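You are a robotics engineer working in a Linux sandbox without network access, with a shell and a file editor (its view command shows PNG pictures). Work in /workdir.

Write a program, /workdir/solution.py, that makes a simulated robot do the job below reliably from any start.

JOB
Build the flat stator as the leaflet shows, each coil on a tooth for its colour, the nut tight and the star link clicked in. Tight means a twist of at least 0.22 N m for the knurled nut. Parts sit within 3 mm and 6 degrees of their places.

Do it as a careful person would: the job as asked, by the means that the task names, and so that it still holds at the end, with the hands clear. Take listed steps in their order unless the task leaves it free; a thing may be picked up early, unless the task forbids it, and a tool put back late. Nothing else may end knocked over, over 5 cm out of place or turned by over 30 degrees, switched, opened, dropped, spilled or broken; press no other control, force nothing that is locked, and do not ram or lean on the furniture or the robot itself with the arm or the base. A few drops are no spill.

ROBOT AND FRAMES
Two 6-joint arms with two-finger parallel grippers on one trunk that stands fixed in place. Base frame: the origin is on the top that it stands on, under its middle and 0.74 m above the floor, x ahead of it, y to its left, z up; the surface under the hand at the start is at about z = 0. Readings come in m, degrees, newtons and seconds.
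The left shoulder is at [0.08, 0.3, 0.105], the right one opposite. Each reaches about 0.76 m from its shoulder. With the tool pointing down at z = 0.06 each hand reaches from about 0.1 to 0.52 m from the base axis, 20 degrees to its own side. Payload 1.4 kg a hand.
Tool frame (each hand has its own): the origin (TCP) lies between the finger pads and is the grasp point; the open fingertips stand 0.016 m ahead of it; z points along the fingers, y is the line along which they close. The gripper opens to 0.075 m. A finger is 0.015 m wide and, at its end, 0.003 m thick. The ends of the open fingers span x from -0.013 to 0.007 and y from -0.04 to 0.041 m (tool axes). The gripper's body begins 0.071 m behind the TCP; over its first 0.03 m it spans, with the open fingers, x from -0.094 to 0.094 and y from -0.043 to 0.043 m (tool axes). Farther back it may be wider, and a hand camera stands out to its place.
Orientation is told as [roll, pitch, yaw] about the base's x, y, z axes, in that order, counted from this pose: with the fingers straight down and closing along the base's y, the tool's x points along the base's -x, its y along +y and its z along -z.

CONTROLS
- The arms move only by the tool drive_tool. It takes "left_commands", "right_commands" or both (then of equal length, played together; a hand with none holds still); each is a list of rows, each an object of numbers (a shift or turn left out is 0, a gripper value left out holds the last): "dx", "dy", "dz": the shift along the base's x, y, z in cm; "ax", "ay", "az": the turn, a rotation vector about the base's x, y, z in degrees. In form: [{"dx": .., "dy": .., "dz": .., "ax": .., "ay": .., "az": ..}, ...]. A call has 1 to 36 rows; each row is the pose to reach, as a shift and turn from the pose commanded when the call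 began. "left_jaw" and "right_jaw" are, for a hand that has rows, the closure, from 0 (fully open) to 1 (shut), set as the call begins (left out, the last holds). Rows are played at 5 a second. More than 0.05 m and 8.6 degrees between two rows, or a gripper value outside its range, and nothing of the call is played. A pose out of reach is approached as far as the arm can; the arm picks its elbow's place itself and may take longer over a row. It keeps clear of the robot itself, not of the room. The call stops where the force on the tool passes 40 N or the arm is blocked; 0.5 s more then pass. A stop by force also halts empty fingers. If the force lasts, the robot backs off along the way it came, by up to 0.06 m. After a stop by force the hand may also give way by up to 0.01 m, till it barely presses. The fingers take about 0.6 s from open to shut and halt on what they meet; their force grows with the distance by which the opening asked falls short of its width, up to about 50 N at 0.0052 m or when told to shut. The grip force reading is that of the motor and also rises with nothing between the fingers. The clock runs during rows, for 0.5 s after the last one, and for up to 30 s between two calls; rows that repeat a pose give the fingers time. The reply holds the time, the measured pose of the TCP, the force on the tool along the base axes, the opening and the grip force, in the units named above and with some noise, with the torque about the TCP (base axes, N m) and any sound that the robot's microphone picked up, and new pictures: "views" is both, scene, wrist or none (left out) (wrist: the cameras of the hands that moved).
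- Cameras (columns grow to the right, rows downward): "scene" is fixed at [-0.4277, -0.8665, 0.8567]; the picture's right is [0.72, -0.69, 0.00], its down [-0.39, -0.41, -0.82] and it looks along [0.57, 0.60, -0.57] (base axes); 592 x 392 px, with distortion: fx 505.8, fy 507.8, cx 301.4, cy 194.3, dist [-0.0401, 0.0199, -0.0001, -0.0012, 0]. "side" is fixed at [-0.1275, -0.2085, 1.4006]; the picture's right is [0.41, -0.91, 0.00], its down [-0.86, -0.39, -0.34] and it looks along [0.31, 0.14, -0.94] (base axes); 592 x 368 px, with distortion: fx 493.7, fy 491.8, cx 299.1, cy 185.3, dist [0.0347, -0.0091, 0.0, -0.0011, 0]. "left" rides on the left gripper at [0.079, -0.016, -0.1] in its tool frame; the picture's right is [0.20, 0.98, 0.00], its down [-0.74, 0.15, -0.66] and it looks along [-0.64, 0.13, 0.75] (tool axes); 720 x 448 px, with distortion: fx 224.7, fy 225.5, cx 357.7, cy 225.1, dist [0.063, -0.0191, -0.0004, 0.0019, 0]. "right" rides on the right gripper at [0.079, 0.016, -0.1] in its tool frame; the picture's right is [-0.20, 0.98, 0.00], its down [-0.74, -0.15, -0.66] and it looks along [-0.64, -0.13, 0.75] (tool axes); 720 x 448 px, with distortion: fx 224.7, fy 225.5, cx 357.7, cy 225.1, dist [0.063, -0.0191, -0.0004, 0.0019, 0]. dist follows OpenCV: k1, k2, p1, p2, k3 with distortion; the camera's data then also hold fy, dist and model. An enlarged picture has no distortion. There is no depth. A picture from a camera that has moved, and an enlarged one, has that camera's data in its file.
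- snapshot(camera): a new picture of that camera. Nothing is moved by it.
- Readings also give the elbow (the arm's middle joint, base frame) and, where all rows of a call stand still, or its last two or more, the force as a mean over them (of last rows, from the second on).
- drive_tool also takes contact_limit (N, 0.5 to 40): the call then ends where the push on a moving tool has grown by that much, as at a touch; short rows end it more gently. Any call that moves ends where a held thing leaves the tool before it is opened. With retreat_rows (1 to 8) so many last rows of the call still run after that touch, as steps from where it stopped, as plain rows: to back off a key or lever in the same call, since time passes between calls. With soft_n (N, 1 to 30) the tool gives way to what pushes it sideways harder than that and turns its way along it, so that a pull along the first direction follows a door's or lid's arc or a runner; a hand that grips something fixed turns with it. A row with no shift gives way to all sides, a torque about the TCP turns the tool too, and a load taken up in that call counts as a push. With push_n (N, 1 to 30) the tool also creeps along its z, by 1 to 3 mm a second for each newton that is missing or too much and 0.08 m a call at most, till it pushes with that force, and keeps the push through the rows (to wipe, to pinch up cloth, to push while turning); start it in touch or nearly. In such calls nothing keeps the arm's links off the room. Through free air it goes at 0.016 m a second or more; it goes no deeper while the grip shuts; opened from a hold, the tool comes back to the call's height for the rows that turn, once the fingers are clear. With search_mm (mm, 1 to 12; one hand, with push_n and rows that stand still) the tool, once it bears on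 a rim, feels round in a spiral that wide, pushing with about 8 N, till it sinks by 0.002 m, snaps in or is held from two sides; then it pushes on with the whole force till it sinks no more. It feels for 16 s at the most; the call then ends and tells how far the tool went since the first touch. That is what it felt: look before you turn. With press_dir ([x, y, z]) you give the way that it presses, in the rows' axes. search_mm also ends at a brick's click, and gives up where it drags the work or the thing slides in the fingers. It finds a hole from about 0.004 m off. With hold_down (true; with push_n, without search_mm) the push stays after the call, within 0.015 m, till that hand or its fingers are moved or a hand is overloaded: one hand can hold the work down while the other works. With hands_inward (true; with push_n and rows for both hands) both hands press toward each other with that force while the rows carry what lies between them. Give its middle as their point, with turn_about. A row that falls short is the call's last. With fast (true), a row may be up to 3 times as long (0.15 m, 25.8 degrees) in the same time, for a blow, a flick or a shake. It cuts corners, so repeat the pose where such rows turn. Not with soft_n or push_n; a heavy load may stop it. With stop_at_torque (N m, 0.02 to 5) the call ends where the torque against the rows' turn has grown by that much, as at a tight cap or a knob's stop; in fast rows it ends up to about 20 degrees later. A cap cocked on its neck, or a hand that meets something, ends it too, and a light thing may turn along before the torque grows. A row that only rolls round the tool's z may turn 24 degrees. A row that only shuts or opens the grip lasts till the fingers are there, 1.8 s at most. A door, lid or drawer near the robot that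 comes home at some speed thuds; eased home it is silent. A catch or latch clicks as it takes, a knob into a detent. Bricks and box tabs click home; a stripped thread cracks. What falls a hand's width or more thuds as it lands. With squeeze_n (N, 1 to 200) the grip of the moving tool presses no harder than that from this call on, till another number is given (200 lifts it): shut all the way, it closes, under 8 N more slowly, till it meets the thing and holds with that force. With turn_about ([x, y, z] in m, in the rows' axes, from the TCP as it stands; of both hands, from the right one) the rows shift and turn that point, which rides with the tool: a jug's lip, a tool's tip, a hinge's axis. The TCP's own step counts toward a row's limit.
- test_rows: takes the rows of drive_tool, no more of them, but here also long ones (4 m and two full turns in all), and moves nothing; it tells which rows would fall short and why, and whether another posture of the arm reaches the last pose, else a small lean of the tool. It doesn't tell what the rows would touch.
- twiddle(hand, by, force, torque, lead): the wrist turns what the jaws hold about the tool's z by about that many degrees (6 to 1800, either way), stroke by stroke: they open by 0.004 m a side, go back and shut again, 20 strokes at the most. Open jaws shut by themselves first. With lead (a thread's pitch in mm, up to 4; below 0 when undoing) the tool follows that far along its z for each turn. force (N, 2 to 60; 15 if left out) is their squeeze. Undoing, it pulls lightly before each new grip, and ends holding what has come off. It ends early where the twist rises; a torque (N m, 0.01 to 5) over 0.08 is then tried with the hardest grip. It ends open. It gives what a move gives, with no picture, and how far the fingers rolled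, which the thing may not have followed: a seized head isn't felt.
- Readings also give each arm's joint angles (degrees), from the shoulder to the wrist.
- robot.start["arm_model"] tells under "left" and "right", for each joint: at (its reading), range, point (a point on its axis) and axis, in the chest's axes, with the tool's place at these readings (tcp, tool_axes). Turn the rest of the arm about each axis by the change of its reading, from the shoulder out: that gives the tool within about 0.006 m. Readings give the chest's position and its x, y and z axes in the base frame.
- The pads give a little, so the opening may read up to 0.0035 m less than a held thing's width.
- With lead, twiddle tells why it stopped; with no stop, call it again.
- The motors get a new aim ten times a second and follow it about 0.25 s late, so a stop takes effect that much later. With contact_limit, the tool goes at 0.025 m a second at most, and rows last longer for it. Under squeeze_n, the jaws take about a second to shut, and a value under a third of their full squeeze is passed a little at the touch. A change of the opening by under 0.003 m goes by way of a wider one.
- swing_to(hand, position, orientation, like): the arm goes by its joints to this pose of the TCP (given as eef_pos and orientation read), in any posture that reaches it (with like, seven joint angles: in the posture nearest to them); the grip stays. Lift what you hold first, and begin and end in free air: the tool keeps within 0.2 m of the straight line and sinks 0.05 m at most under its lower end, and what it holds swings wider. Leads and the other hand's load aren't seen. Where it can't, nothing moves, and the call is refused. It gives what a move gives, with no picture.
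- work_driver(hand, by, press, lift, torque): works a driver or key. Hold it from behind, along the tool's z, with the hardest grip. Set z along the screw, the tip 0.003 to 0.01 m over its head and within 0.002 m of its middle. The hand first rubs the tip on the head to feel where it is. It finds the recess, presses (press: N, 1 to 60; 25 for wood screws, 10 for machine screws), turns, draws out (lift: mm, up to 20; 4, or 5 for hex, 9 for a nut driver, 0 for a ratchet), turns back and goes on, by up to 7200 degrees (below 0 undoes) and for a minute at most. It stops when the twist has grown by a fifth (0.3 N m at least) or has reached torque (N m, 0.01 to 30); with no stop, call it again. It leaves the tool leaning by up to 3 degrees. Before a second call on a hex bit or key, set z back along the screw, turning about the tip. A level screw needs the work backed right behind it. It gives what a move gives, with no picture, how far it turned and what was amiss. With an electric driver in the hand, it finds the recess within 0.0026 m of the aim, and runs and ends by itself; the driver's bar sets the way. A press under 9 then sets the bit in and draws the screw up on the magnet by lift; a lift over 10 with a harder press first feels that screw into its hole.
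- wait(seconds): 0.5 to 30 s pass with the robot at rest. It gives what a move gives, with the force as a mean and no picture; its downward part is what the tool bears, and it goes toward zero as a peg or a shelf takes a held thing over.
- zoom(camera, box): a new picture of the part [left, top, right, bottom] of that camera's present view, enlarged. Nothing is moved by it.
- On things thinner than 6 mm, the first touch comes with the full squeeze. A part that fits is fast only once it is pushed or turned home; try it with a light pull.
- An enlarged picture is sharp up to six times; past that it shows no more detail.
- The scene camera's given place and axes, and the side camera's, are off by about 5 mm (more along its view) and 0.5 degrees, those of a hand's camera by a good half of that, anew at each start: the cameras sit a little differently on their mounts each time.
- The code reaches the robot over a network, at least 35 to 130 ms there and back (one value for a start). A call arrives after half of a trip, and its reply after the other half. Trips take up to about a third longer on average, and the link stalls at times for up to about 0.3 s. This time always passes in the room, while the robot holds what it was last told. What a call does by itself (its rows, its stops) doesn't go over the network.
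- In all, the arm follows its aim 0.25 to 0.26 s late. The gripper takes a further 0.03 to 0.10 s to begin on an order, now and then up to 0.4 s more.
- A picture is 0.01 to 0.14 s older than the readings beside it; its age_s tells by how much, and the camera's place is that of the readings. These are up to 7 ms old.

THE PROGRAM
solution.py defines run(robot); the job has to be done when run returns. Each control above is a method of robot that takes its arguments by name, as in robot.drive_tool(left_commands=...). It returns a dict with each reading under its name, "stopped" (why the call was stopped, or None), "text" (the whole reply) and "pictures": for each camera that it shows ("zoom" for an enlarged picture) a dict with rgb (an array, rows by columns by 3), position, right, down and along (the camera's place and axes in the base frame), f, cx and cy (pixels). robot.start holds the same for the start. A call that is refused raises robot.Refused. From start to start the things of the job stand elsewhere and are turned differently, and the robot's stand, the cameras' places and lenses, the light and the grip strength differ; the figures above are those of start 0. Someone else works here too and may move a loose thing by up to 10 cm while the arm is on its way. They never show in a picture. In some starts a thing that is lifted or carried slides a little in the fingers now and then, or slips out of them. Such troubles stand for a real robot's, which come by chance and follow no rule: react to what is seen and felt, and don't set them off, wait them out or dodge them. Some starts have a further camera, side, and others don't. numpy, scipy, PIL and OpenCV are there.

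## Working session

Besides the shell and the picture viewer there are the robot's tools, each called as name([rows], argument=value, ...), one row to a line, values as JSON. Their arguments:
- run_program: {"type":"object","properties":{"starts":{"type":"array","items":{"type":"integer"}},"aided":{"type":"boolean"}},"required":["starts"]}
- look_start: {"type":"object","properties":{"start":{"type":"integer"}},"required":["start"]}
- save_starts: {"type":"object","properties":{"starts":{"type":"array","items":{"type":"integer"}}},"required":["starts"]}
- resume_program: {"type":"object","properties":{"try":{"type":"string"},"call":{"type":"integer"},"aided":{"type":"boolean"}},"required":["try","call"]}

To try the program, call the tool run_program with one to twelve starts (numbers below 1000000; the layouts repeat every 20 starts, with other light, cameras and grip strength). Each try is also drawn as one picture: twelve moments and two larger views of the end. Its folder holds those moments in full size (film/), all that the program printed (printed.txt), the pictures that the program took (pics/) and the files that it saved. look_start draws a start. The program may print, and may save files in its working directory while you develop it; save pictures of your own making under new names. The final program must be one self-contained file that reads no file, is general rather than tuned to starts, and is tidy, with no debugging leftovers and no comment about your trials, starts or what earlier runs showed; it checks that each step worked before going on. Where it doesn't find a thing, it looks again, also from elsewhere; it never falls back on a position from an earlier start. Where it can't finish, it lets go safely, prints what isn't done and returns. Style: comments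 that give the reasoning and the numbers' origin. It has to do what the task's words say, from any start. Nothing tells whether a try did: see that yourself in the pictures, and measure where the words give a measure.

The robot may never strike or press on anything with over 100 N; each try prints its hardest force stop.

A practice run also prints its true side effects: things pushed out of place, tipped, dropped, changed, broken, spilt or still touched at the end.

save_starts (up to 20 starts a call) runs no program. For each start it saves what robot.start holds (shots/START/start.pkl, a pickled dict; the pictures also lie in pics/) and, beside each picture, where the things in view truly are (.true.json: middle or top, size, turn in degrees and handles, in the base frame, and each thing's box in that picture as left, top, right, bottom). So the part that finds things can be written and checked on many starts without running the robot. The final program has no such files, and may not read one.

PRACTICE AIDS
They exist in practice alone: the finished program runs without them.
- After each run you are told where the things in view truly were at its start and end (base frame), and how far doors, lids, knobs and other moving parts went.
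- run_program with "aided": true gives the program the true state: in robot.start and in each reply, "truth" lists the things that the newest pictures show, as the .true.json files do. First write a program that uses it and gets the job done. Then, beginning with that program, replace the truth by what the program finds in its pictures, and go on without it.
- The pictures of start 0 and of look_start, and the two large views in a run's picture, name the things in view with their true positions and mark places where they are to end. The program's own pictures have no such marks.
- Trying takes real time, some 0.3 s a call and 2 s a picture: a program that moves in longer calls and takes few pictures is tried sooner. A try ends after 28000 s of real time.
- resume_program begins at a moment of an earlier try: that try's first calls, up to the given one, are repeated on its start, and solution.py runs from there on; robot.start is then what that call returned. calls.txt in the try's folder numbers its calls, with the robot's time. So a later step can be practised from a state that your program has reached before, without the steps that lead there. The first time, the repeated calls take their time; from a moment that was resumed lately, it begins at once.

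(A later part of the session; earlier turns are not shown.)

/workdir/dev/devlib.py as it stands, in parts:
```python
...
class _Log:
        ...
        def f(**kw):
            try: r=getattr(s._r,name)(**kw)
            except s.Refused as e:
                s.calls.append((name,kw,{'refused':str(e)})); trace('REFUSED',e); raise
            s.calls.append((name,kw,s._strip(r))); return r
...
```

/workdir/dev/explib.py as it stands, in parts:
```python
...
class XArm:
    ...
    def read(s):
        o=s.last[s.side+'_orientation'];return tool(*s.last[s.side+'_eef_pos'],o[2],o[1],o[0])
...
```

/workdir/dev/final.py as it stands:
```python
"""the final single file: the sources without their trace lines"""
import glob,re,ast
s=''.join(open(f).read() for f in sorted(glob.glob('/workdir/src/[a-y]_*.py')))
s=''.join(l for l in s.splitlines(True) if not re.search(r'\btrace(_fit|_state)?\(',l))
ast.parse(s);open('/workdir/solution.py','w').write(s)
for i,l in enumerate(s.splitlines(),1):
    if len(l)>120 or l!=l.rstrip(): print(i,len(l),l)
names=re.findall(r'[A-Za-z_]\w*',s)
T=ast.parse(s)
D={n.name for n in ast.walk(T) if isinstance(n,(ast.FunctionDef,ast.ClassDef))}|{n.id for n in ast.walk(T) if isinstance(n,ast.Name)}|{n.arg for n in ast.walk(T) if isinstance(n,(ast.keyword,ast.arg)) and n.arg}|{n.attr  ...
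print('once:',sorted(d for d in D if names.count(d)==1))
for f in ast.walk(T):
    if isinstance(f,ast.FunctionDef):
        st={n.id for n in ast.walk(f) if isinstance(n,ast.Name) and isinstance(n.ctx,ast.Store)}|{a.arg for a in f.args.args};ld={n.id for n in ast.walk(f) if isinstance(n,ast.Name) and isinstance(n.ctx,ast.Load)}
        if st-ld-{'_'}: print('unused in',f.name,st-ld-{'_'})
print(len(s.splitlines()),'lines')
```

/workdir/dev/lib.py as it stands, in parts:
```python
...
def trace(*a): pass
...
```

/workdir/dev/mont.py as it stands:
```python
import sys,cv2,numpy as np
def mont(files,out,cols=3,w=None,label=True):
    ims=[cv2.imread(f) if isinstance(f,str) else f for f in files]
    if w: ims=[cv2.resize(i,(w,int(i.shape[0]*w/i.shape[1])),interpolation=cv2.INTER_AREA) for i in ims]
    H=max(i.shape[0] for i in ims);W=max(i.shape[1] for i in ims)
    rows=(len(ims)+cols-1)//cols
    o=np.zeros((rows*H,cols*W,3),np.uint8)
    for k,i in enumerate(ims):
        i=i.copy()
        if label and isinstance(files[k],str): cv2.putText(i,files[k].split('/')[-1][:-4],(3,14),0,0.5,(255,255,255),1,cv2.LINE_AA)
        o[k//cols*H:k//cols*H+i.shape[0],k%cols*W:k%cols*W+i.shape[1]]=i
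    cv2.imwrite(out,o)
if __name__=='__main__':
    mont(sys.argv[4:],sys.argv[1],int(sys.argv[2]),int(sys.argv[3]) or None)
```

```bash
cd /workdir/runs; for d in 03[2-6]_* 02[0-9]_*; do [ -f $d/trace.txt ] || continue; python3 - $d <<'E'
import sys,re
T=open(sys.argv[1]+'/trace.txt').read().splitlines()
ks=[i for i,l in enumerate(T) if 'pick star link' in l]
if ks:
    o=[]
    for l in T[ks[0]:]:
        v=[float(x) for x in re.findall(r'-?\d+\.\d*',l)]
        if ' held ' in l: o.append(f'w{v[0]:.0f}')
        if ' line ' in l: last=v
        if ' enter ' in l: o.append(f'({last[0]:.1f},{last[1]:.1f})e{v[2]:.1f}/{v[8]:.0f}N')
        if ' push ' in l: o.append(f'P{v[2]:.1f}/{v[8]:.0f}N')
    print(sys.argv[1].replace('_start','/'),' '.join(o))
E
done
```

```text
032/200 w25 (-0.0,-0.2)e3.6/9N (0.8,-0.1)e1.4/1N P-1.3/11N
032/201 w25 w25 (0.5,0.3)e0.8/1N P-1.1/12N
032/202 w25 (0.5,-0.4)e-0.0/4N P-1.1/16N
032/203 w25 (-0.0,-0.4)e0.8/2N P-0.8/12N
032/204 w25 (0.6,0.2)e1.5/1N P-0.9/14N
032/205 w25 (0.1,-1.0)e4.1/8N (0.2,-0.3)e4.3/4N (0.1,0.6)e3.7/9N (-0.2,-0.2)e1.3/2N P-0.9/11N
032/206 w19 (-0.3,0.2)e1.3/3N P-0.8/13N
032/207 w20 (-0.1,-1.1)e2.3/2N P-0.9/12N
032/208 w25 (-0.4,-0.5)e1.1/3N P-0.5/18N
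032/209 w19 (-0.4,0.8)e0.9/1N P-1.3/16N
032/210 w25 (0.4,-0.8)e1.3/1N P-1.3/10N
032/211 w20 w20 w19 w20
033/211 w25 (0.0,-0.1)e0.7/0N P-1.0/15N
034/212 w25 (-0.5,0.6)e0.1/4N P-1.0/14N
034/213 w25 (-0.9,-0.1)e3.6/10N (0.7,0.2)e0.6/1N P-1.5/13N
034/214 w25 (-0.7,-0.2)e0.8/2N P-1.1/14N
034/215 w19 w25 (0.4,-0.6)e3.6/8N (0.7,-0.2)e0.7/2N P-1.2/13N
034/216 w25 (-0.8,0.1)e0.8/4N P-0.7/13N
034/217 w25 (0.8,-0.1)e0.6/3N P-1.3/14N
034/218 w19 (0.4,0.4)e1.6/5N P-0.2/18N
034/219 w25 (-0.5,-0.4)e0.7/2N P-0.9/14N
034/222 w25 (0.2,-0.6)e1.0/2N P-0.7/16N
034/226 w19 (-1.0,0.2)e0.7/3N P-1.4/14N
034/230 w25 (0.4,-0.2)e2.2/1N P-1.5/11N
034/231 w25 (-0.2,-0.9)e3.5/10N (0.4,-0.4)e1.3/1N P-0.9/13N
036/303 w25 (0.7,0.5)e3.6/10N (0.2,0.9)e3.6/10N (0.1,-0.0)e2.0/2N P-1.2/10N
036/306 w19 (-1.1,0.4)e1.2/0N P-1.2/12N
036/308 w25 (0.1,0.9)e0.3/4N P-0.8/18N
036/310 w25 (-1.0,0.4)e4.2/6N (-0.0,0.8)e3.6/4N (-0.6,-0.7)e3.5/8N (-0.2,-0.2)e3.7/8N (0.1,0.3)e3.8/6N (-0.2,-0.2)e3.6/6N w19 (-0.2,-0.4)e1.4/3N P-0.8/11N
020/10 w25 (-0.3,-0.0)e4.0/5N P-1.2/12N
020/12 w25 (-0.1,-0.3)e4.4/3N (-0.6,-0.1)e4.5/4N (0.5,-0.0)e4.2/3N (-0.2,-0.5)e4.9/0N (0.3,-0.1)e4.8/6N (0.3,-0.1)e4.8/2N w19 (0.1,-0.8)e1.9/2N P-0.7/14N
020/13 w25 (1.0,0.0)e2.5/1N P-0.9/15N
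020/6 w19 (0.3,0.4)e4.6/1N (-0.7,-0.1)e2.8/2N P-0.3/10N
020/9 w19 (-0.4,-0.3)e1.4/1N P-0.8/12N
021/14 w25 (-0.1,0.5)e0.8/3N P-1.0/14N
021/18 w19 (-0.6,-0.2)e1.0/2N P-0.8/17N
021/19 w25 (0.1,-0.9)e3.6/8N (0.2,-0.7)e2.9/11N P-1.7/13N
021/20 w25 (-0.5,0.4)e4.0/10N (0.1,0.3)e1.8/3N P-0.8/10N
021/21 w25 w25 (-0.1,0.2)e3.8/10N (-0.7,0.4)e3.5/9N (0.4,-0.2)e3.7/11N (-0.3,0.1)e3.6/10N (0.0,0.3)e3.7/11N (0.6,0.1)e1.5/1N P-1.3/12N
021/23 w25 (0.3,-0.2)e0.1/2N P-1.2/17N
021/24 w25 (-0.4,-0.4)e0.4/4N P-1.4/17N
021/25 w25 (0.3,0.7)e1.0/1N P-1.2/9N
021/27 w20 (-0.2,-0.6)e1.2/3N P-0.6/12N
021/28 w25 (0.3,-0.6)e4.0/14N (-0.0,-0.1)e0.7/4N P-0.9/19N
021/35 w19 w25 (0.4,0.0)e1.0/1N P-1.2/13N
021/36 w25 (-0.5,-0.3)e1.5/1N P-1.6/13N
022/102 w25 (-0.6,0.5)e3.7/11N (-0.3,-0.2)e4.0/11N (-0.0,-0.6)e3.7/13N (-0.1,0.4)e0.8/2N P-1.2/14N
022/106 w19 w25 w19 (0.1,0.7)e-0.5/4N P-1.4/18N
022/109 w19 w25 (-0.1,-0.6)e1.3/2N P-1.1/17N
022/111 w19
022/113 w25 w19 (0.5,0.5)e1.1/2N P-1.0/16N
022/117 w25 (0.0,-0.4)e1.5/1N P-0.7/12N
025/111 w19 w25 (-0.3,0.4)e-0.1/6N P-1.0/17N
026/120 w25 (0.4,0.1)e2.0/2N P-1.0/13N
026/121 w25 w25 w26 w25 w19 (0.5,0.2)e0.2/2N P-1.1/13N
026/123 w25 w25 (-0.3,0.0)e3.6/12N (-0.1,0.2)e2.2/2N P-1.4/15N
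026/124 w25 w25 w25 w25 w25 w25 w25 w25
026/125 w25 w25 (-0.6,-0.1)e2.6/2N P-0.6/14N
026/127 w19 w20 w25 (0.7,-0.2)e-0.3/0N P-1.6/14N
026/128 w25 w19 (0.3,-0.1)e1.1/4N P-0.9/20N
026/132 w25 w26 (0.5,-0.1)e0.6/2N P-1.1/13N
```

```bash
cd /workdir/dev && python3 final.py && cd .. && python3 -m py_compile solution.py && grep -c -i -E "trace|pickle" solution.py; cp solution.py dev/solution_final_b.py; diff dev/solution_final_a.py solution.py | grep -c '^[<>]'
```

```text
once: ['Exception', 'default', 'dict', 'endpoint', 'f_scale', 'filter', 'id', 'loss', 'str']
2108 lines
0
66
```

run_program(starts=[312,313,314,315,316,317,318,319,320,324,328,331])

```text
start 312: the program ran to its end; ended at 777 s after 626 calls; force stops 0; side effects: none; picture: runs/037_start312/film.png
truly, at the start (base frame, m): coil middle [0.161, 0.221, 0.01], turned 162.0 degrees; coil middle [0.087, -0.107, 0.01], turned 99.0 degrees; coil middle [0.157, 0.048, 0.01], turned 27.0 degrees; coil middle [0.398, -0.202, 0.01], turned -34.0 degrees; coil middle [0.376, 0.134, 0.01], turned 116.0 degrees; coil middle [0.319, -0.159, 0.01], turned 70.0 degrees; coil middle [0.246, 0.373, 0.01], turned 109.0 degrees; coil middle [0.413, 0.222, 0.01], turned 94.0 degrees; coil middle [0.483, -0.237, 0.01], turned -10.0 degrees; clamp disc middle [0.346, 0.362, 0.008], turned 173.0 degrees; knurled nut middle [0.314, -0.316, 0.007], turned 146.0 degrees; star link middle [0.3, -0.425, 0.012], turned -88.0 degrees; work gloves middle [0.624, 0.448, 0.013], turned -82.0 degrees; stator core middle [0.355, 0.0, 0.031], turned -90.0 degrees; leaflet middle [0.632, 0.0, 0.133], turned -90.0 degrees
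truly, at the end (base frame, m): coil middle [0.318, 0.0, 0.024], turned -180.0 degrees; coil middle [0.33, -0.032, 0.024], turned -140.0 degrees; coil middle [0.33, 0.032, 0.024], turned 140.0 degrees; coil middle [0.393, -0.043, 0.024], turned -60.0 degrees; coil middle [0.414, -0.018, 0.024], turned -20.0 degrees; coil middle [0.415, 0.016, 0.024], turned 20.0 degrees; coil middle [0.393, 0.043, 0.024], turned 60.0 degrees; coil middle [0.359, 0.049, 0.024], turned 100.0 degrees; coil middle [0.36, -0.05, 0.024], turned -100.0 degrees; clamp disc middle [0.368, 0.0, 0.041], turned -127.0 degrees; knurled nut middle [0.368, -0.001, 0.056], turned -99.0 degrees; star link middle [0.277, -0.001, 0.033], turned -90.0 degrees; work gloves middle [0.624, 0.448, 0.013], turned -82.0 degrees
Setback: the yellow coil has slipped out of the fingers.
Setback: the yellow coil has slipped.
Setback: the yellow coil has slipped out of the fingers.
The stator is built.

start 313: the program ran to its end; ended at 685 s after 518 calls; force stops 0; side effects: none; picture: runs/037_start313/film.png
truly, at the start (base frame, m): coil middle [0.172, -0.051, 0.01], turned 65.0 degrees; coil middle [0.191, -0.224, 0.01], turned -80.0 degrees; coil middle [0.18, 0.045, 0.01], turned -15.0 degrees; coil middle [0.518, -0.418, 0.01], turned 99.0 degrees; coil middle [0.397, 0.328, 0.01], turned 82.0 degrees; coil middle [0.291, -0.398, 0.01], turned 120.0 degrees; coil middle [0.203, 0.151, 0.01], turned 163.0 degrees; coil middle [0.398, 0.245, 0.01], turned 73.0 degrees; coil middle [0.432, -0.44, 0.01], turned -138.0 degrees; clamp disc middle [0.258, 0.275, 0.008], turned -153.0 degrees; knurled nut middle [0.32, -0.483, 0.007], turned 110.0 degrees; star link middle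 [0.32, -0.241, 0.012], turned -54.0 degrees; stator core middle [0.355, -0.1, 0.031], turned -90.0 degrees; work gloves middle [0.624, 0.348, 0.013], turned -82.0 degrees; leaflet middle [0.591, -0.089, 0.133], turned -96.0 degrees
truly, at the end (base frame, m): coil middle [0.318, -0.099, 0.024], turned 180.0 degrees; coil middle [0.33, -0.132, 0.024], turned -140.0 degrees; coil middle [0.359, -0.149, 0.024], turned -100.0 degrees; coil middle [0.393, -0.057, 0.024], turned 60.0 degrees; coil middle [0.415, -0.117, 0.024], turned -20.0 degrees; coil middle [0.33, -0.068, 0.024], turned 140.0 degrees; coil middle [0.393, -0.143, 0.024], turned -60.0 degrees; coil middle [0.359, -0.05, 0.024], turned 100.0 degrees; coil middle [0.415, -0.083, 0.024], turned 20.0 degrees; clamp disc middle [0.369, -0.1, 0.041], turned -13.0 degrees; knurled nut middle [0.368, -0.1, 0.056], turned -40.0 degrees; star link middle [0.277, -0.1, 0.033], turned -90.0 degrees; work gloves middle [0.624, 0.348, 0.013], turned -82.0 degrees; stator core middle [0.354, -0.1, 0.031], turned -90.0 degrees
The stator is built.

start 314: the program ran to its end; ended at 651 s after 497 calls; force stops 0; side effects: none; picture: runs/037_start314/film.png
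truly, at the start (base frame, m): coil middle [0.212, 0.028, 0.01], turned -137.0 degrees; coil middle [0.16, -0.103, 0.01], turned -148.0 degrees; coil middle [0.311, 0.078, 0.01], turned 106.0 degrees; coil middle [0.261, -0.277, 0.01], turned 81.0 degrees; coil middle [0.5, -0.002, 0.01], turned -11.0 degrees; coil middle [0.209, -0.437, 0.01], turned -68.0 degrees; coil middle [0.411, 0.217, 0.01], turned -61.0 degrees; coil middle [0.138, -0.036, 0.01], turned 80.0 degrees; coil middle [0.477, -0.334, 0.01], turned -31.0 degrees; clamp disc middle [0.444, 0.114, 0.008], turned 51.0 degrees; knurled nut middle [0.169, -0.301, 0.007], turned -10.0 degrees; star link middle [0.254, -0.337, 0.012], turned -76.0 degrees; stator core middle [0.355, -0.1, 0.031], turned -90.0 degrees; work gloves middle [0.624, 0.348, 0.013], turned -82.0 degrees; leaflet middle [0.632, -0.1, 0.133], turned -90.0 degrees
truly, at the end (base frame, m): coil middle [0.318, -0.1, 0.024], turned 180.0 degrees; coil middle [0.33, -0.132, 0.024], turned -140.0 degrees; coil middle [0.33, -0.068, 0.024], turned 140.0 degrees; coil middle [0.393, -0.057, 0.024], turned 60.0 degrees; coil middle [0.36, -0.051, 0.024], turned 100.0 degrees; coil middle [0.415, -0.083, 0.024], turned 20.0 degrees; coil middle [0.393, -0.144, 0.024], turned -60.0 degrees; coil middle [0.416, -0.117, 0.024], turned -20.0 degrees; coil middle [0.359, -0.149, 0.024], turned -100.0 degrees; clamp disc middle [0.368, -0.099, 0.041], turned -10.0 degrees; knurled nut middle [0.368, -0.1, 0.056], turned 109.0 degrees; star link middle [0.277, -0.1, 0.033], turned -90.0 degrees; work gloves middle [0.624, 0.348, 0.013], turned -82.0 degrees; stator core middle [0.355, -0.1, 0.031], turned -90.0 degrees
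The stator is built.

start 315: the program ran to its end; ended at 780 s after 591 calls; force stops 0; side effects: none; picture: runs/037_start315/film.png
truly, at the start (base frame, m): coil middle [0.322, 0.112, 0.01], turned -28.0 degrees; coil middle [0.516, -0.454, 0.01], turned -63.0 degrees; coil middle [0.209, 0.179, 0.01], turned -61.0 degrees; coil middle [0.303, -0.421, 0.01], turned 162.0 degrees; coil middle [0.35, 0.274, 0.01], turned -149.0 degrees; coil middle [0.202, -0.25, 0.01], turned 108.0 degrees; coil middle [0.431, 0.069, 0.01], turned -49.0 degrees; coil middle [0.164, 0.004, 0.01], turned 93.0 degrees; coil middle [0.531, -0.384, 0.01], turned -39.0 degrees; clamp disc middle [0.452, 0.323, 0.008], turned 48.0 degrees; knurled nut middle [0.448, -0.256, 0.007], turned 6.0 degrees; star link middle [0.307, -0.263, 0.012], turned 43.0 degrees; stator core middle [0.355, -0.1, 0.031], turned -90.0 degrees; work gloves middle [0.624, 0.348, 0.013], turned -82.0 degrees; leaflet middle [0.6, -0.082, 0.133], turned -86.0 degrees
truly, at the end (base frame, m): coil middle [0.393, -0.057, 0.024], turned 60.0 degrees; coil middle [0.33, -0.132, 0.024], turned -140.0 degrees; coil middle [0.33, -0.067, 0.024], turned 140.0 degrees; coil middle [0.318, -0.1, 0.024], turned 180.0 degrees; coil middle [0.36, -0.051, 0.024], turned 100.0 degrees; coil middle [0.415, -0.083, 0.024], turned 20.0 degrees; coil middle [0.393, -0.143, 0.024], turned -61.0 degrees; coil middle [0.415, -0.117, 0.024], turned -20.0 degrees; coil middle [0.359, -0.15, 0.024], turned -100.0 degrees; clamp disc middle [0.369, -0.1, 0.041], turned 167.0 degrees; knurled nut middle [0.368, -0.1, 0.056], turned -173.0 degrees; star link middle [0.277, -0.1, 0.033], turned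 -90.0 degrees; work gloves middle [0.624, 0.348, 0.013], turned -82.0 degrees; stator core middle [0.355, -0.1, 0.031], turned -90.0 degrees
Setback: the yellow coil has slipped out of the fingers.
Setback: the fingers missed the yellow coil.
Setback: the yellow coil is not where it was.
The stator is built.

start 316: the program ran to its end; ended at 649 s after 524 calls; force stops 0; side effects: none; picture: runs/037_start316/film.png
truly, at the start (base frame, m): coil middle [0.218, -0.165, 0.01], turned -175.0 degrees; coil middle [0.164, -0.239, 0.01], turned 82.0 degrees; coil middle [0.311, 0.085, 0.01], turned -118.0 degrees; coil middle [0.375, -0.244, 0.01], turned 105.0 degrees; coil middle [0.244, 0.184, 0.01], turned 85.0 degrees; coil middle [0.156, -0.056, 0.01], turned -105.0 degrees; coil middle [0.34, 0.147, 0.01], turned 86.0 degrees; coil middle [0.209, 0.088, 0.01], turned 93.0 degrees; coil middle [0.33, -0.315, 0.01], turned -110.0 degrees; clamp disc middle [0.247, 0.292, 0.008], turned -80.0 degrees; knurled nut middle [0.508, -0.336, 0.007], turned -12.0 degrees; star link middle [0.456, -0.355, 0.012], turned -55.0 degrees; stator core middle [0.355, -0.1, 0.031], turned -90.0 degrees; work gloves middle [0.624, 0.348, 0.013], turned -82.0 degrees; leaflet middle [0.586, -0.065, 0.133], turned -91.0 degrees
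truly, at the end (base frame, m): coil middle [0.393, -0.057, 0.024], turned 60.0 degrees; coil middle [0.415, -0.117, 0.024], turned -20.0 degrees; coil middle [0.33, -0.068, 0.024], turned 140.0 degrees; coil middle [0.318, -0.1, 0.024], turned -180.0 degrees; coil middle [0.359, -0.051, 0.024], turned 100.0 degrees; coil middle [0.415, -0.083, 0.024], turned 20.0 degrees; coil middle [0.393, -0.143, 0.024], turned -60.0 degrees; coil middle [0.33, -0.132, 0.024], turned -140.0 degrees; coil middle [0.359, -0.149, 0.024], turned -100.0 degrees; clamp disc middle [0.368, -0.1, 0.041], turned -82.0 degrees; knurled nut middle [0.368, -0.1, 0.056], turned 164.0 degrees; star link middle [0.277, -0.1, 0.033], turned -90.0 degrees; work gloves middle [0.624, 0.348, 0.013], turned -82.0 degrees; stator core middle [0.354, -0.1, 0.031], turned -90.0 degrees
The stator is built.

start 317: the program ran to its end; ended at 689 s after 573 calls; force stops 0; side effects: none; picture: runs/037_start317/film.png
truly, at the start (base frame, m): coil middle [0.311, 0.288, 0.01], turned 118.0 degrees; coil middle [0.169, -0.043, 0.01], turned 126.0 degrees; coil middle [0.237, 0.321, 0.01], turned -121.0 degrees; coil middle [0.17, -0.212, 0.01], turned 165.0 degrees; coil middle [0.45, 0.218, 0.01], turned 135.0 degrees; coil middle [0.291, -0.152, 0.01], turned 170.0 degrees; coil middle [0.207, 0.222, 0.01], turned 14.0 degrees; coil middle [0.345, 0.17, 0.01], turned 146.0 degrees; coil middle [0.404, -0.259, 0.01], turned -66.0 degrees; clamp disc middle [0.439, 0.324, 0.008], turned -76.0 degrees; knurled nut middle [0.493, 0.073, 0.007], turned -163.0 degrees; star link middle [0.465, -0.168, 0.012], turned -179.0 degrees; work gloves middle [0.624, 0.448, 0.013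], turned -82.0 degrees; stator core middle [0.355, 0.0, 0.031], turned -90.0 degrees; leaflet middle [0.632, 0.0, 0.133], turned -90.0 degrees
truly, at the end (base frame, m): coil middle [0.393, -0.042, 0.024], turned -60.0 degrees; coil middle [0.36, 0.049, 0.024], turned 100.0 degrees; coil middle [0.33, 0.032, 0.024], turned 140.0 degrees; coil middle [0.317, 0.0, 0.024], turned 180.0 degrees; coil middle [0.415, -0.017, 0.024], turned -20.0 degrees; coil middle [0.415, 0.017, 0.024], turned 20.0 degrees; coil middle [0.393, 0.043, 0.024], turned 60.0 degrees; coil middle [0.329, -0.032, 0.024], turned -140.0 degrees; coil middle [0.359, -0.049, 0.024], turned -100.0 degrees; clamp disc middle [0.368, 0.0, 0.041], turned 2.0 degrees; knurled nut middle [0.368, 0.0, 0.056], turned -22.0 degrees; star link middle [0.277, 0.0, 0.033], turned -90.0 degrees; work gloves middle [0.624, 0.448, 0.013], turned -82.0 degrees
Setback: the red coil has slipped out of the fingers.
Setback: the yellow coil is not where it was.
Setback: the blue coil has slipped out of the fingers.
The stator is built.

start 318: the program ran to its end; ended at 657 s after 497 calls; force stops 0; side effects: none; picture: runs/037_start318/film.png
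truly, at the start (base frame, m): coil middle [0.143, 0.254, 0.01], turned -109.0 degrees; coil middle [0.345, -0.455, 0.01], turned -33.0 degrees; coil middle [0.438, 0.093, 0.01], turned 55.0 degrees; coil middle [0.291, -0.279, 0.01], turned -60.0 degrees; coil middle [0.338, 0.182, 0.01], turned 72.0 degrees; coil middle [0.179, -0.142, 0.01], turned 48.0 degrees; coil middle [0.442, 0.236, 0.01], turned 176.0 degrees; coil middle [0.221, 0.111, 0.01], turned 0.0 degrees; coil middle [0.486, -0.396, 0.01], turned 141.0 degrees; clamp disc middle [0.31, 0.093, 0.008], turned -2.0 degrees; knurled nut middle [0.392, -0.302, 0.007], turned -146.0 degrees; star link middle [0.12, -0.149, 0.012], turned -12.0 degrees; stator core middle [0.355, -0.1, 0.031], turned -90.0 degrees; work gloves middle [0.624, 0.348, 0.013], turned -82.0 degrees; leaflet middle [0.612, -0.061, 0.133], turned -86.0 degrees
truly, at the end (base frame, m): coil middle [0.392, -0.057, 0.024], turned 60.0 degrees; coil middle [0.33, -0.132, 0.024], turned -140.0 degrees; coil middle [0.33, -0.068, 0.024], turned 140.0 degrees; coil middle [0.393, -0.144, 0.024], turned -60.0 degrees; coil middle [0.359, -0.05, 0.024], turned 100.0 degrees; coil middle [0.359, -0.149, 0.024], turned -100.0 degrees; coil middle [0.318, -0.1, 0.024], turned 180.0 degrees; coil middle [0.415, -0.117, 0.024], turned -20.0 degrees; coil middle [0.415, -0.083, 0.024], turned 20.0 degrees; clamp disc middle [0.369, -0.1, 0.041], turned 138.0 degrees; knurled nut middle [0.368, -0.1, 0.056], turned -157.0 degrees; star link middle [0.277, -0.1, 0.033], turned -90.0 degrees; work gloves middle [0.624, 0.348, 0.013], turned -82.0 degrees; stator core middle [0.354, -0.1, 0.031], turned -90.0 degrees
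The stator is built.

start 319: the program ran to its end; ended at 657 s after 515 calls; force stops 0; side effects: none; picture: runs/037_start319/film.png
truly, at the start (base frame, m): coil middle [0.18, -0.062, 0.01], turned 54.0 degrees; coil middle [0.62, -0.364, 0.01], turned 83.0 degrees; coil middle [0.322, 0.294, 0.01], turned -168.0 degrees; coil middle [0.464, -0.258, 0.01], turned -11.0 degrees; coil middle [0.353, 0.218, 0.01], turned 82.0 degrees; coil middle [0.366, -0.462, 0.01], turned -95.0 degrees; coil middle [0.137, 0.133, 0.01], turned -52.0 degrees; coil middle [0.344, 0.097, 0.01], turned 53.0 degrees; coil middle [0.404, -0.329, 0.01], turned -37.0 degrees; clamp disc middle [0.459, 0.234, 0.008], turned 85.0 degrees; knurled nut middle [0.184, -0.239, 0.007], turned -138.0 degrees; star link middle [0.452, -0.397, 0.012], turned -50.0 degrees; stator core middle [0.355, -0.1, 0.031], turned -90.0 degrees; work gloves middle [0.624, 0.348, 0.013], turned -82.0 degrees; leaflet middle [0.621, -0.073, 0.133], turned -89.0 degrees
truly, at the end (base frame, m): coil middle [0.318, -0.1, 0.024], turned -180.0 degrees; coil middle [0.415, -0.117, 0.024], turned -20.0 degrees; coil middle [0.329, -0.068, 0.024], turned 140.0 degrees; coil middle [0.393, -0.143, 0.024], turned -60.0 degrees; coil middle [0.33, -0.132, 0.024], turned -140.0 degrees; coil middle [0.415, -0.083, 0.024], turned 20.0 degrees; coil middle [0.393, -0.057, 0.024], turned 60.0 degrees; coil middle [0.359, -0.051, 0.024], turned 100.0 degrees; coil middle [0.359, -0.149, 0.024], turned -100.0 degrees; clamp disc middle [0.368, -0.1, 0.041], turned 84.0 degrees; knurled nut middle [0.368, -0.1, 0.056], turned -16.0 degrees; star link middle [0.277, -0.1, 0.033],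 turned -90.0 degrees; work gloves middle [0.624, 0.348, 0.013], turned -82.0 degrees; stator core middle [0.354, -0.1, 0.031], turned -90.0 degrees
Setback: the star link is not where it was.
The stator is built.

start 320: the program ran to its end; ended at 672 s after 548 calls; force stops 0; side effects: none; picture: runs/037_start320/film.png
truly, at the start (base frame, m): coil middle [0.457, 0.119, 0.01], turned -5.0 degrees; coil middle [0.384, -0.238, 0.01], turned 142.0 degrees; coil middle [0.409, 0.193, 0.01], turned -126.0 degrees; coil middle [0.445, -0.313, 0.01], turned -169.0 degrees; coil middle [0.321, 0.172, 0.01], turned 63.0 degrees; coil middle [0.206, 0.065, 0.01], turned -125.0 degrees; coil middle [0.378, 0.101, 0.01], turned 19.0 degrees; coil middle [0.298, 0.248, 0.01], turned 46.0 degrees; coil middle [0.331, -0.428, 0.01], turned -108.0 degrees; clamp disc middle [0.348, 0.342, 0.008], turned 23.0 degrees; knurled nut middle [0.527, -0.434, 0.007], turned 43.0 degrees; star link middle [0.192, -0.4, 0.012], turned 178.0 degrees; stator core middle [0.355, -0.05, 0.031], turned -90.0 degrees; work gloves middle [0.624, 0.398, 0.013], turned -82.0 degrees; leaflet middle [0.607, -0.049, 0.133], turned -92.0 degrees
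truly, at the end (base frame, m): coil middle [0.392, -0.093, 0.024], turned -60.0 degrees; coil middle [0.33, -0.082, 0.024], turned -140.0 degrees; coil middle [0.33, -0.017, 0.024], turned 140.0 degrees; coil middle [0.318, -0.049, 0.024], turned -180.0 degrees; coil middle [0.359, 0.0, 0.024], turned 100.0 degrees; coil middle [0.36, -0.099, 0.024], turned -100.0 degrees; coil middle [0.393, -0.007, 0.024], turned 60.0 degrees; coil middle [0.414, -0.068, 0.024], turned -20.0 degrees; coil middle [0.415, -0.033, 0.024], turned 20.0 degrees; clamp disc middle [0.368, -0.049, 0.041], turned -59.0 degrees; knurled nut middle [0.368, -0.05, 0.056], turned -20.0 degrees; star link middle [0.277, -0.05, 0.033], turned -90.0 degrees; work gloves middle [0.624, 0.398, 0.013], turned -82.0 degrees
The stator is built.

start 324: the program ran to its end; ended at 691 s after 522 calls; force stops 0; side effects: none; picture: runs/037_start324/film.png
truly, at the start (base frame, m): coil middle [0.163, 0.056, 0.01], turned 116.0 degrees; coil middle [0.411, -0.263, 0.01], turned -115.0 degrees; coil middle [0.471, 0.247, 0.01], turned -164.0 degrees; coil middle [0.591, -0.44, 0.01], turned 81.0 degrees; coil middle [0.233, 0.043, 0.01], turned 171.0 degrees; coil middle [0.161, -0.386, 0.01], turned 16.0 degrees; coil middle [0.417, 0.079, 0.01], turned -22.0 degrees; coil middle [0.36, 0.176, 0.01], turned 180.0 degrees; coil middle [0.516, -0.345, 0.01], turned -171.0 degrees; clamp disc middle [0.246, 0.225, 0.008], turned 138.0 degrees; knurled nut middle [0.369, -0.44, 0.007], turned -57.0 degrees; star link middle [0.426, -0.393, 0.012], turned -111.0 degrees; stator core middle [0.355, -0.1, 0.031], turned -90.0 degrees; work gloves middle [0.624, 0.348,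 0.013], turned -82.0 degrees; leaflet middle [0.627, -0.084, 0.133], turned -88.0 degrees
truly, at the end (base frame, m): coil middle [0.318, -0.1, 0.024], turned 180.0 degrees; coil middle [0.331, -0.132, 0.024], turned -140.0 degrees; coil middle [0.33, -0.068, 0.024], turned 140.0 degrees; coil middle [0.393, -0.144, 0.024], turned -60.0 degrees; coil middle [0.359, -0.05, 0.024], turned 100.0 degrees; coil middle [0.359, -0.149, 0.024], turned -100.0 degrees; coil middle [0.394, -0.057, 0.024], turned 60.0 degrees; coil middle [0.415, -0.116, 0.024], turned -20.0 degrees; coil middle [0.416, -0.083, 0.024], turned 20.0 degrees; clamp disc middle [0.368, -0.1, 0.041], turned 136.0 degrees; knurled nut middle [0.368, -0.1, 0.056], turned 52.0 degrees; star link middle [0.277, -0.1, 0.033], turned -90.0 degrees; work gloves middle [0.624, 0.348, 0.013], turned -82.0 degrees; stator core middle [0.355, -0.1, 0.031], turned -90.0 degrees
Setback: the yellow coil is not where it was.
The stator is built.

start 328: the program ran to its end; ended at 705 s after 587 calls; force stops 0; side effects: none; picture: runs/037_start328/film.png
truly, at the start (base frame, m): coil middle [0.361, 0.267, 0.01], turned -167.0 degrees; coil middle [0.438, -0.15, 0.01], turned -8.0 degrees; coil middle [0.113, 0.024, 0.01], turned 103.0 degrees; coil middle [0.262, -0.305, 0.01], turned -152.0 degrees; coil middle [0.437, 0.02, 0.01], turned 9.0 degrees; coil middle [0.255, 0.008, 0.01], turned 132.0 degrees; coil middle [0.117, 0.158, 0.01], turned -37.0 degrees; coil middle [0.36, 0.026, 0.01], turned 160.0 degrees; coil middle [0.151, -0.26, 0.01], turned 78.0 degrees; clamp disc middle [0.404, 0.137, 0.008], turned 120.0 degrees; knurled nut middle [0.268, -0.495,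 0.007], turned -92.0 degrees; star link middle [0.337, -0.393, 0.012], turned -140.0 degrees; leaflet middle [0.575, -0.213, 0.133], turned -90.0 degrees; stator core middle [0.305, -0.15, 0.031], turned -90.0 degrees; work gloves middle [0.574, 0.298, 0.013], turned -82.0 degrees
truly, at the end (base frame, m): coil middle [0.268, -0.15, 0.024], turned -180.0 degrees; coil middle [0.31, -0.1, 0.024], turned 100.0 degrees; coil middle [0.28, -0.117, 0.024], turned 140.0 degrees; coil middle [0.343, -0.193, 0.024], turned -60.0 degrees; coil middle [0.365, -0.166, 0.024], turned -20.0 degrees; coil middle [0.365, -0.133, 0.024], turned 20.0 degrees; coil middle [0.343, -0.106, 0.024], turned 60.0 degrees; coil middle [0.28, -0.181, 0.024], turned -140.0 degrees; coil middle [0.309, -0.199, 0.024], turned -100.0 degrees; clamp disc middle [0.319, -0.15, 0.041], turned 117.0 degrees; knurled nut middle [0.318, -0.15, 0.056], turned -3.0 degrees; star link middle [0.227, -0.15, 0.033], turned -90.0 degrees; work gloves middle [0.574, 0.298, 0.013], turned -82.0 degrees; stator core middle [0.305, -0.15, 0.031], turned -90.0 degrees; leaflet middle [0.575, -0.213, 0.133], turned -90.0 degrees
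The stator is built.

start 331: the program ran to its end; ended at 763 s after 575 calls; force stops 0; side effects: none; picture: runs/037_start331/film.png
truly, at the start (base frame, m): coil middle [0.491, -0.086, 0.01], turned -15.0 degrees; coil middle [0.448, -0.296, 0.01], turned 122.0 degrees; coil middle [0.136, 0.073, 0.01], turned 173.0 degrees; coil middle [0.46, -0.366, 0.01], turned 157.0 degrees; coil middle [0.366, 0.046, 0.01], turned 36.0 degrees; coil middle [0.201, -0.096, 0.01], turned -158.0 degrees; coil middle [0.294, 0.084, 0.01], turned 36.0 degrees; coil middle [0.061, 0.133, 0.01], turned 13.0 degrees; coil middle [0.229, -0.458, 0.01], turned 50.0 degrees; clamp disc middle [0.415, 0.256, 0.008], turned 121.0 degrees; knurled nut middle [0.315, -0.321, 0.007], turned 145.0 degrees; star link middle [0.204, -0.196, 0.012], turned 48.0 degrees; stator core middle [0.355, -0.1, 0.031], turned -90.0 degrees; work gloves middle [0.624, 0.348, 0.013], turned -82.0 degrees; leaflet middle [0.634, -0.095, 0.133], turned -90.0 degrees
truly, at the end (base frame, m): coil middle [0.393, -0.057, 0.024], turned 60.0 degrees; coil middle [0.33, -0.132, 0.024], turned -140.0 degrees; coil middle [0.33, -0.068, 0.024], turned 140.0 degrees; coil middle [0.393, -0.143, 0.024], turned -60.0 degrees; coil middle [0.36, -0.051, 0.024], turned 100.0 degrees; coil middle [0.415, -0.083, 0.024], turned 20.0 degrees; coil middle [0.318, -0.1, 0.024], turned 180.0 degrees; coil middle [0.415, -0.117, 0.024], turned -20.0 degrees; coil middle [0.359, -0.149, 0.024], turned -100.0 degrees; clamp disc middle [0.368, -0.1, 0.041], turned 117.0 degrees; knurled nut middle [0.368, -0.1, 0.056], turned -101.0 degrees; star link middle [0.277, -0.1, 0.033], turned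 -90.0 degrees; work gloves middle [0.624, 0.348, 0.013], turned -82.0 degrees; stator core middle [0.354, -0.1, 0.031], turned -90.0 degrees
Setback: the red coil has slipped out of the fingers.
Setback: the red coil has slipped out of the fingers.
Setback: the yellow coil has slipped out of the fingers.
The stator is built.
```

```bash
cd /workdir/runs; for d in 02[01]_start{11,31} 022_start111 025_start111 032_start211 034_start231 035_start311 037_start331; do [ -f $d/printed.txt ] && echo "$d: $(grep -c 'slipped out' $d/printed.txt)"; done; cd ../dev; cat > picsof.py <<'E'
import glob
def pics(run):
    calls=[l.split() for l in open(f'../runs/{run}/calls.txt')]
    cs=[int(c[0]) for c in calls if c[-1] in('zoom','snapshot')]
    fs=sorted((f for f in glob.glob(f'../runs/{run}/pics/*.png') if '/000_' not in f),key=lambda f:int(f.split('/')[-1].split('_')[0]))
    return dict(zip(cs,fs)),{int(c[0]):c[-1] for c in calls}
def events(run):
    P,C=pics(run);first=min(k for k in C if C[k]=='test_rows');ks=sorted(P);ev=[];armed=True
    for k in sorted(C):
        if C[k]=='test_rows': armed=True
        if k>first and C[k]=='snapshot' and armed: ev.append(ks.index(k));armed=False
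    return [P[k] for k in ks],ev
E
python3 - <<'E'
from picsof import *
from mont import mont
L=[]
for r in ('035_start311','037_start331'):
    F,ev=events(r);print(ev)
    for e in ev: L+=F[e-1:e+2]
mont(L,'m.png',6,260)
F,ev=events('037_start315');print(ev)
mont(F[ev[0]-1:ev[-1]+4][:15],'m2.png',5,300)
E
```

```text
020_start11: 0
022_start111: 8
025_start111: 0
032_start211: 1
034_start231: 0
035_start311: 3
037_start331: 3
[51, 67, 93, 98]
[51, 68, 86]
[73, 108]
```

View /workdir/dev/m.png

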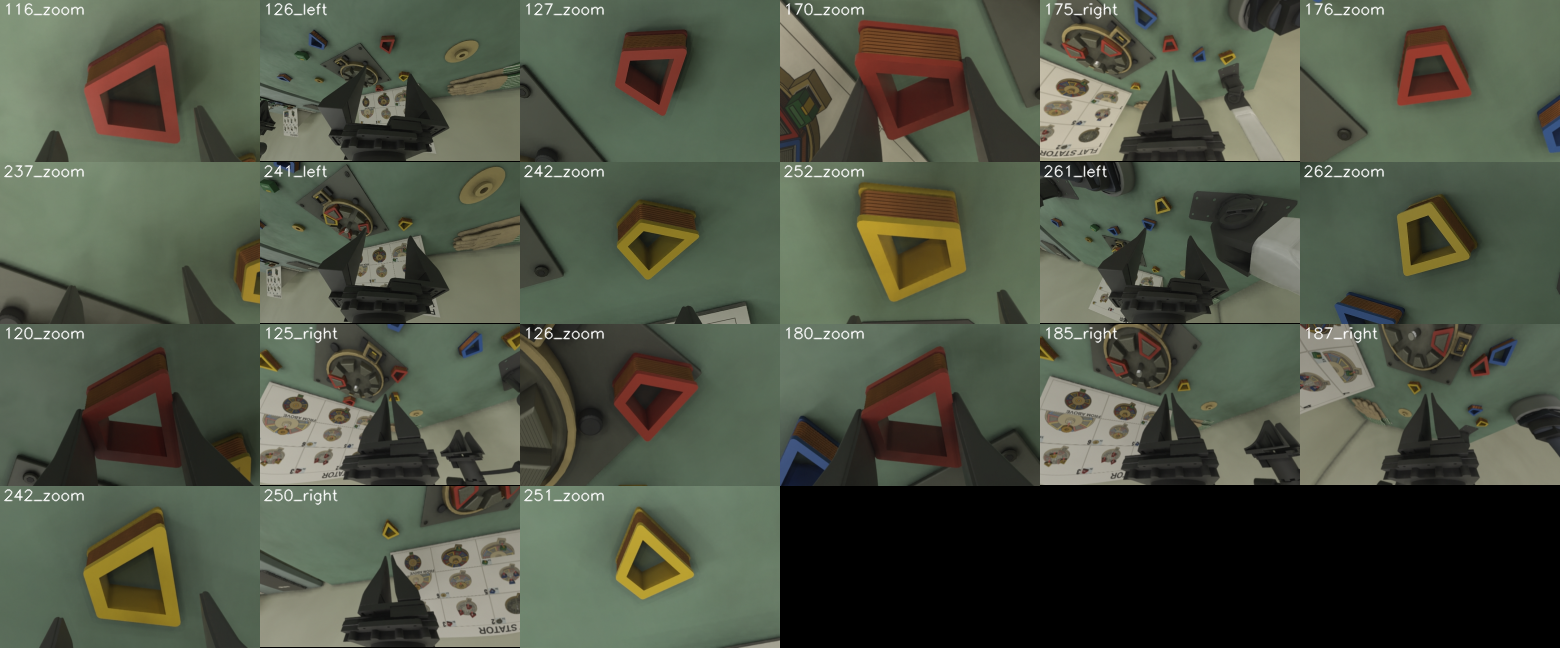

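View /workdir/dev/m2.png

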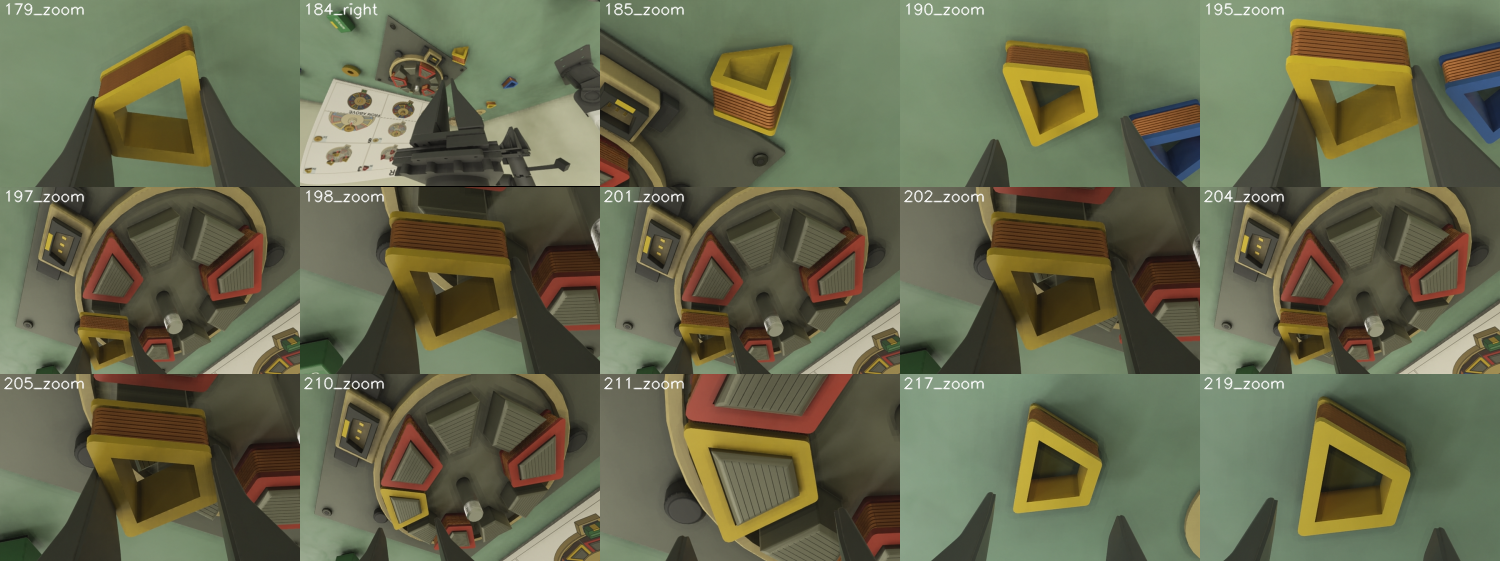

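```bash
cd /workdir/runs; grep -n "trace(" ../src/k_*.py | cut -c1-170; for d in 034_* 036_*; do echo "$d $(grep -E ' (twist|tight|pull)' $d/trace.txt | tail -2 | cut -c1-70 | tr '\n' '|')"; done
```

```text
67:        trace(" started", mmdeg(off), arm.force)
111:            trace(" stroke", left / MM, free, (stroke[0] - self.yaw_near(arm, stroke)) / DEG, friction, arm.torque[2], arm.width / MM)
137:            trace("  twist", arm.torque[2], mmdeg(gap(arm.tool, arm.aim))[5])
034_start212 573   twist 0.46 -3.04|574   twist 0.50 -3.44|
034_start213 545   twist 0.39 -3.11|546   twist 0.52 -2.81|
034_start214 568   twist 0.43 -2.91|569   twist 0.55 -3.21|
034_start215 499   twist 0.37 -3.20|500   twist 0.52 -4.00|
034_start216 488   twist 0.31 -2.70|489   twist 0.49 -3.11|
034_start217 493   twist 0.38 -2.99|494   twist 0.44 -3.49|
034_start218 482   twist 0.37 -3.10|483   twist 0.51 -3.50|
034_start219 470   twist 0.35 -3.01|471   twist 0.50 -2.61|
034_start222 491   twist 0.36 -2.60|492   twist 0.44 -2.90|
034_start226 504   twist 0.34 -2.49|505   twist 0.50 -2.49|
034_start230 429   twist 0.35 -2.91|430   twist 0.45 -3.01|
034_start231 466   twist 0.28 -1.90|467   twist 0.47 -2.60|
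036_start303 696   twist 0.41 -3.20|697   twist 0.47 -3.40|
036_start306 649   twist 0.47 -3.90|650   twist 0.57 -3.60|
036_start308 614   twist 0.36 -3.60|615   twist 0.55 -3.50|
036_start310 553   twist 0.40 -3.41|554   twist 0.54 -2.92|
```

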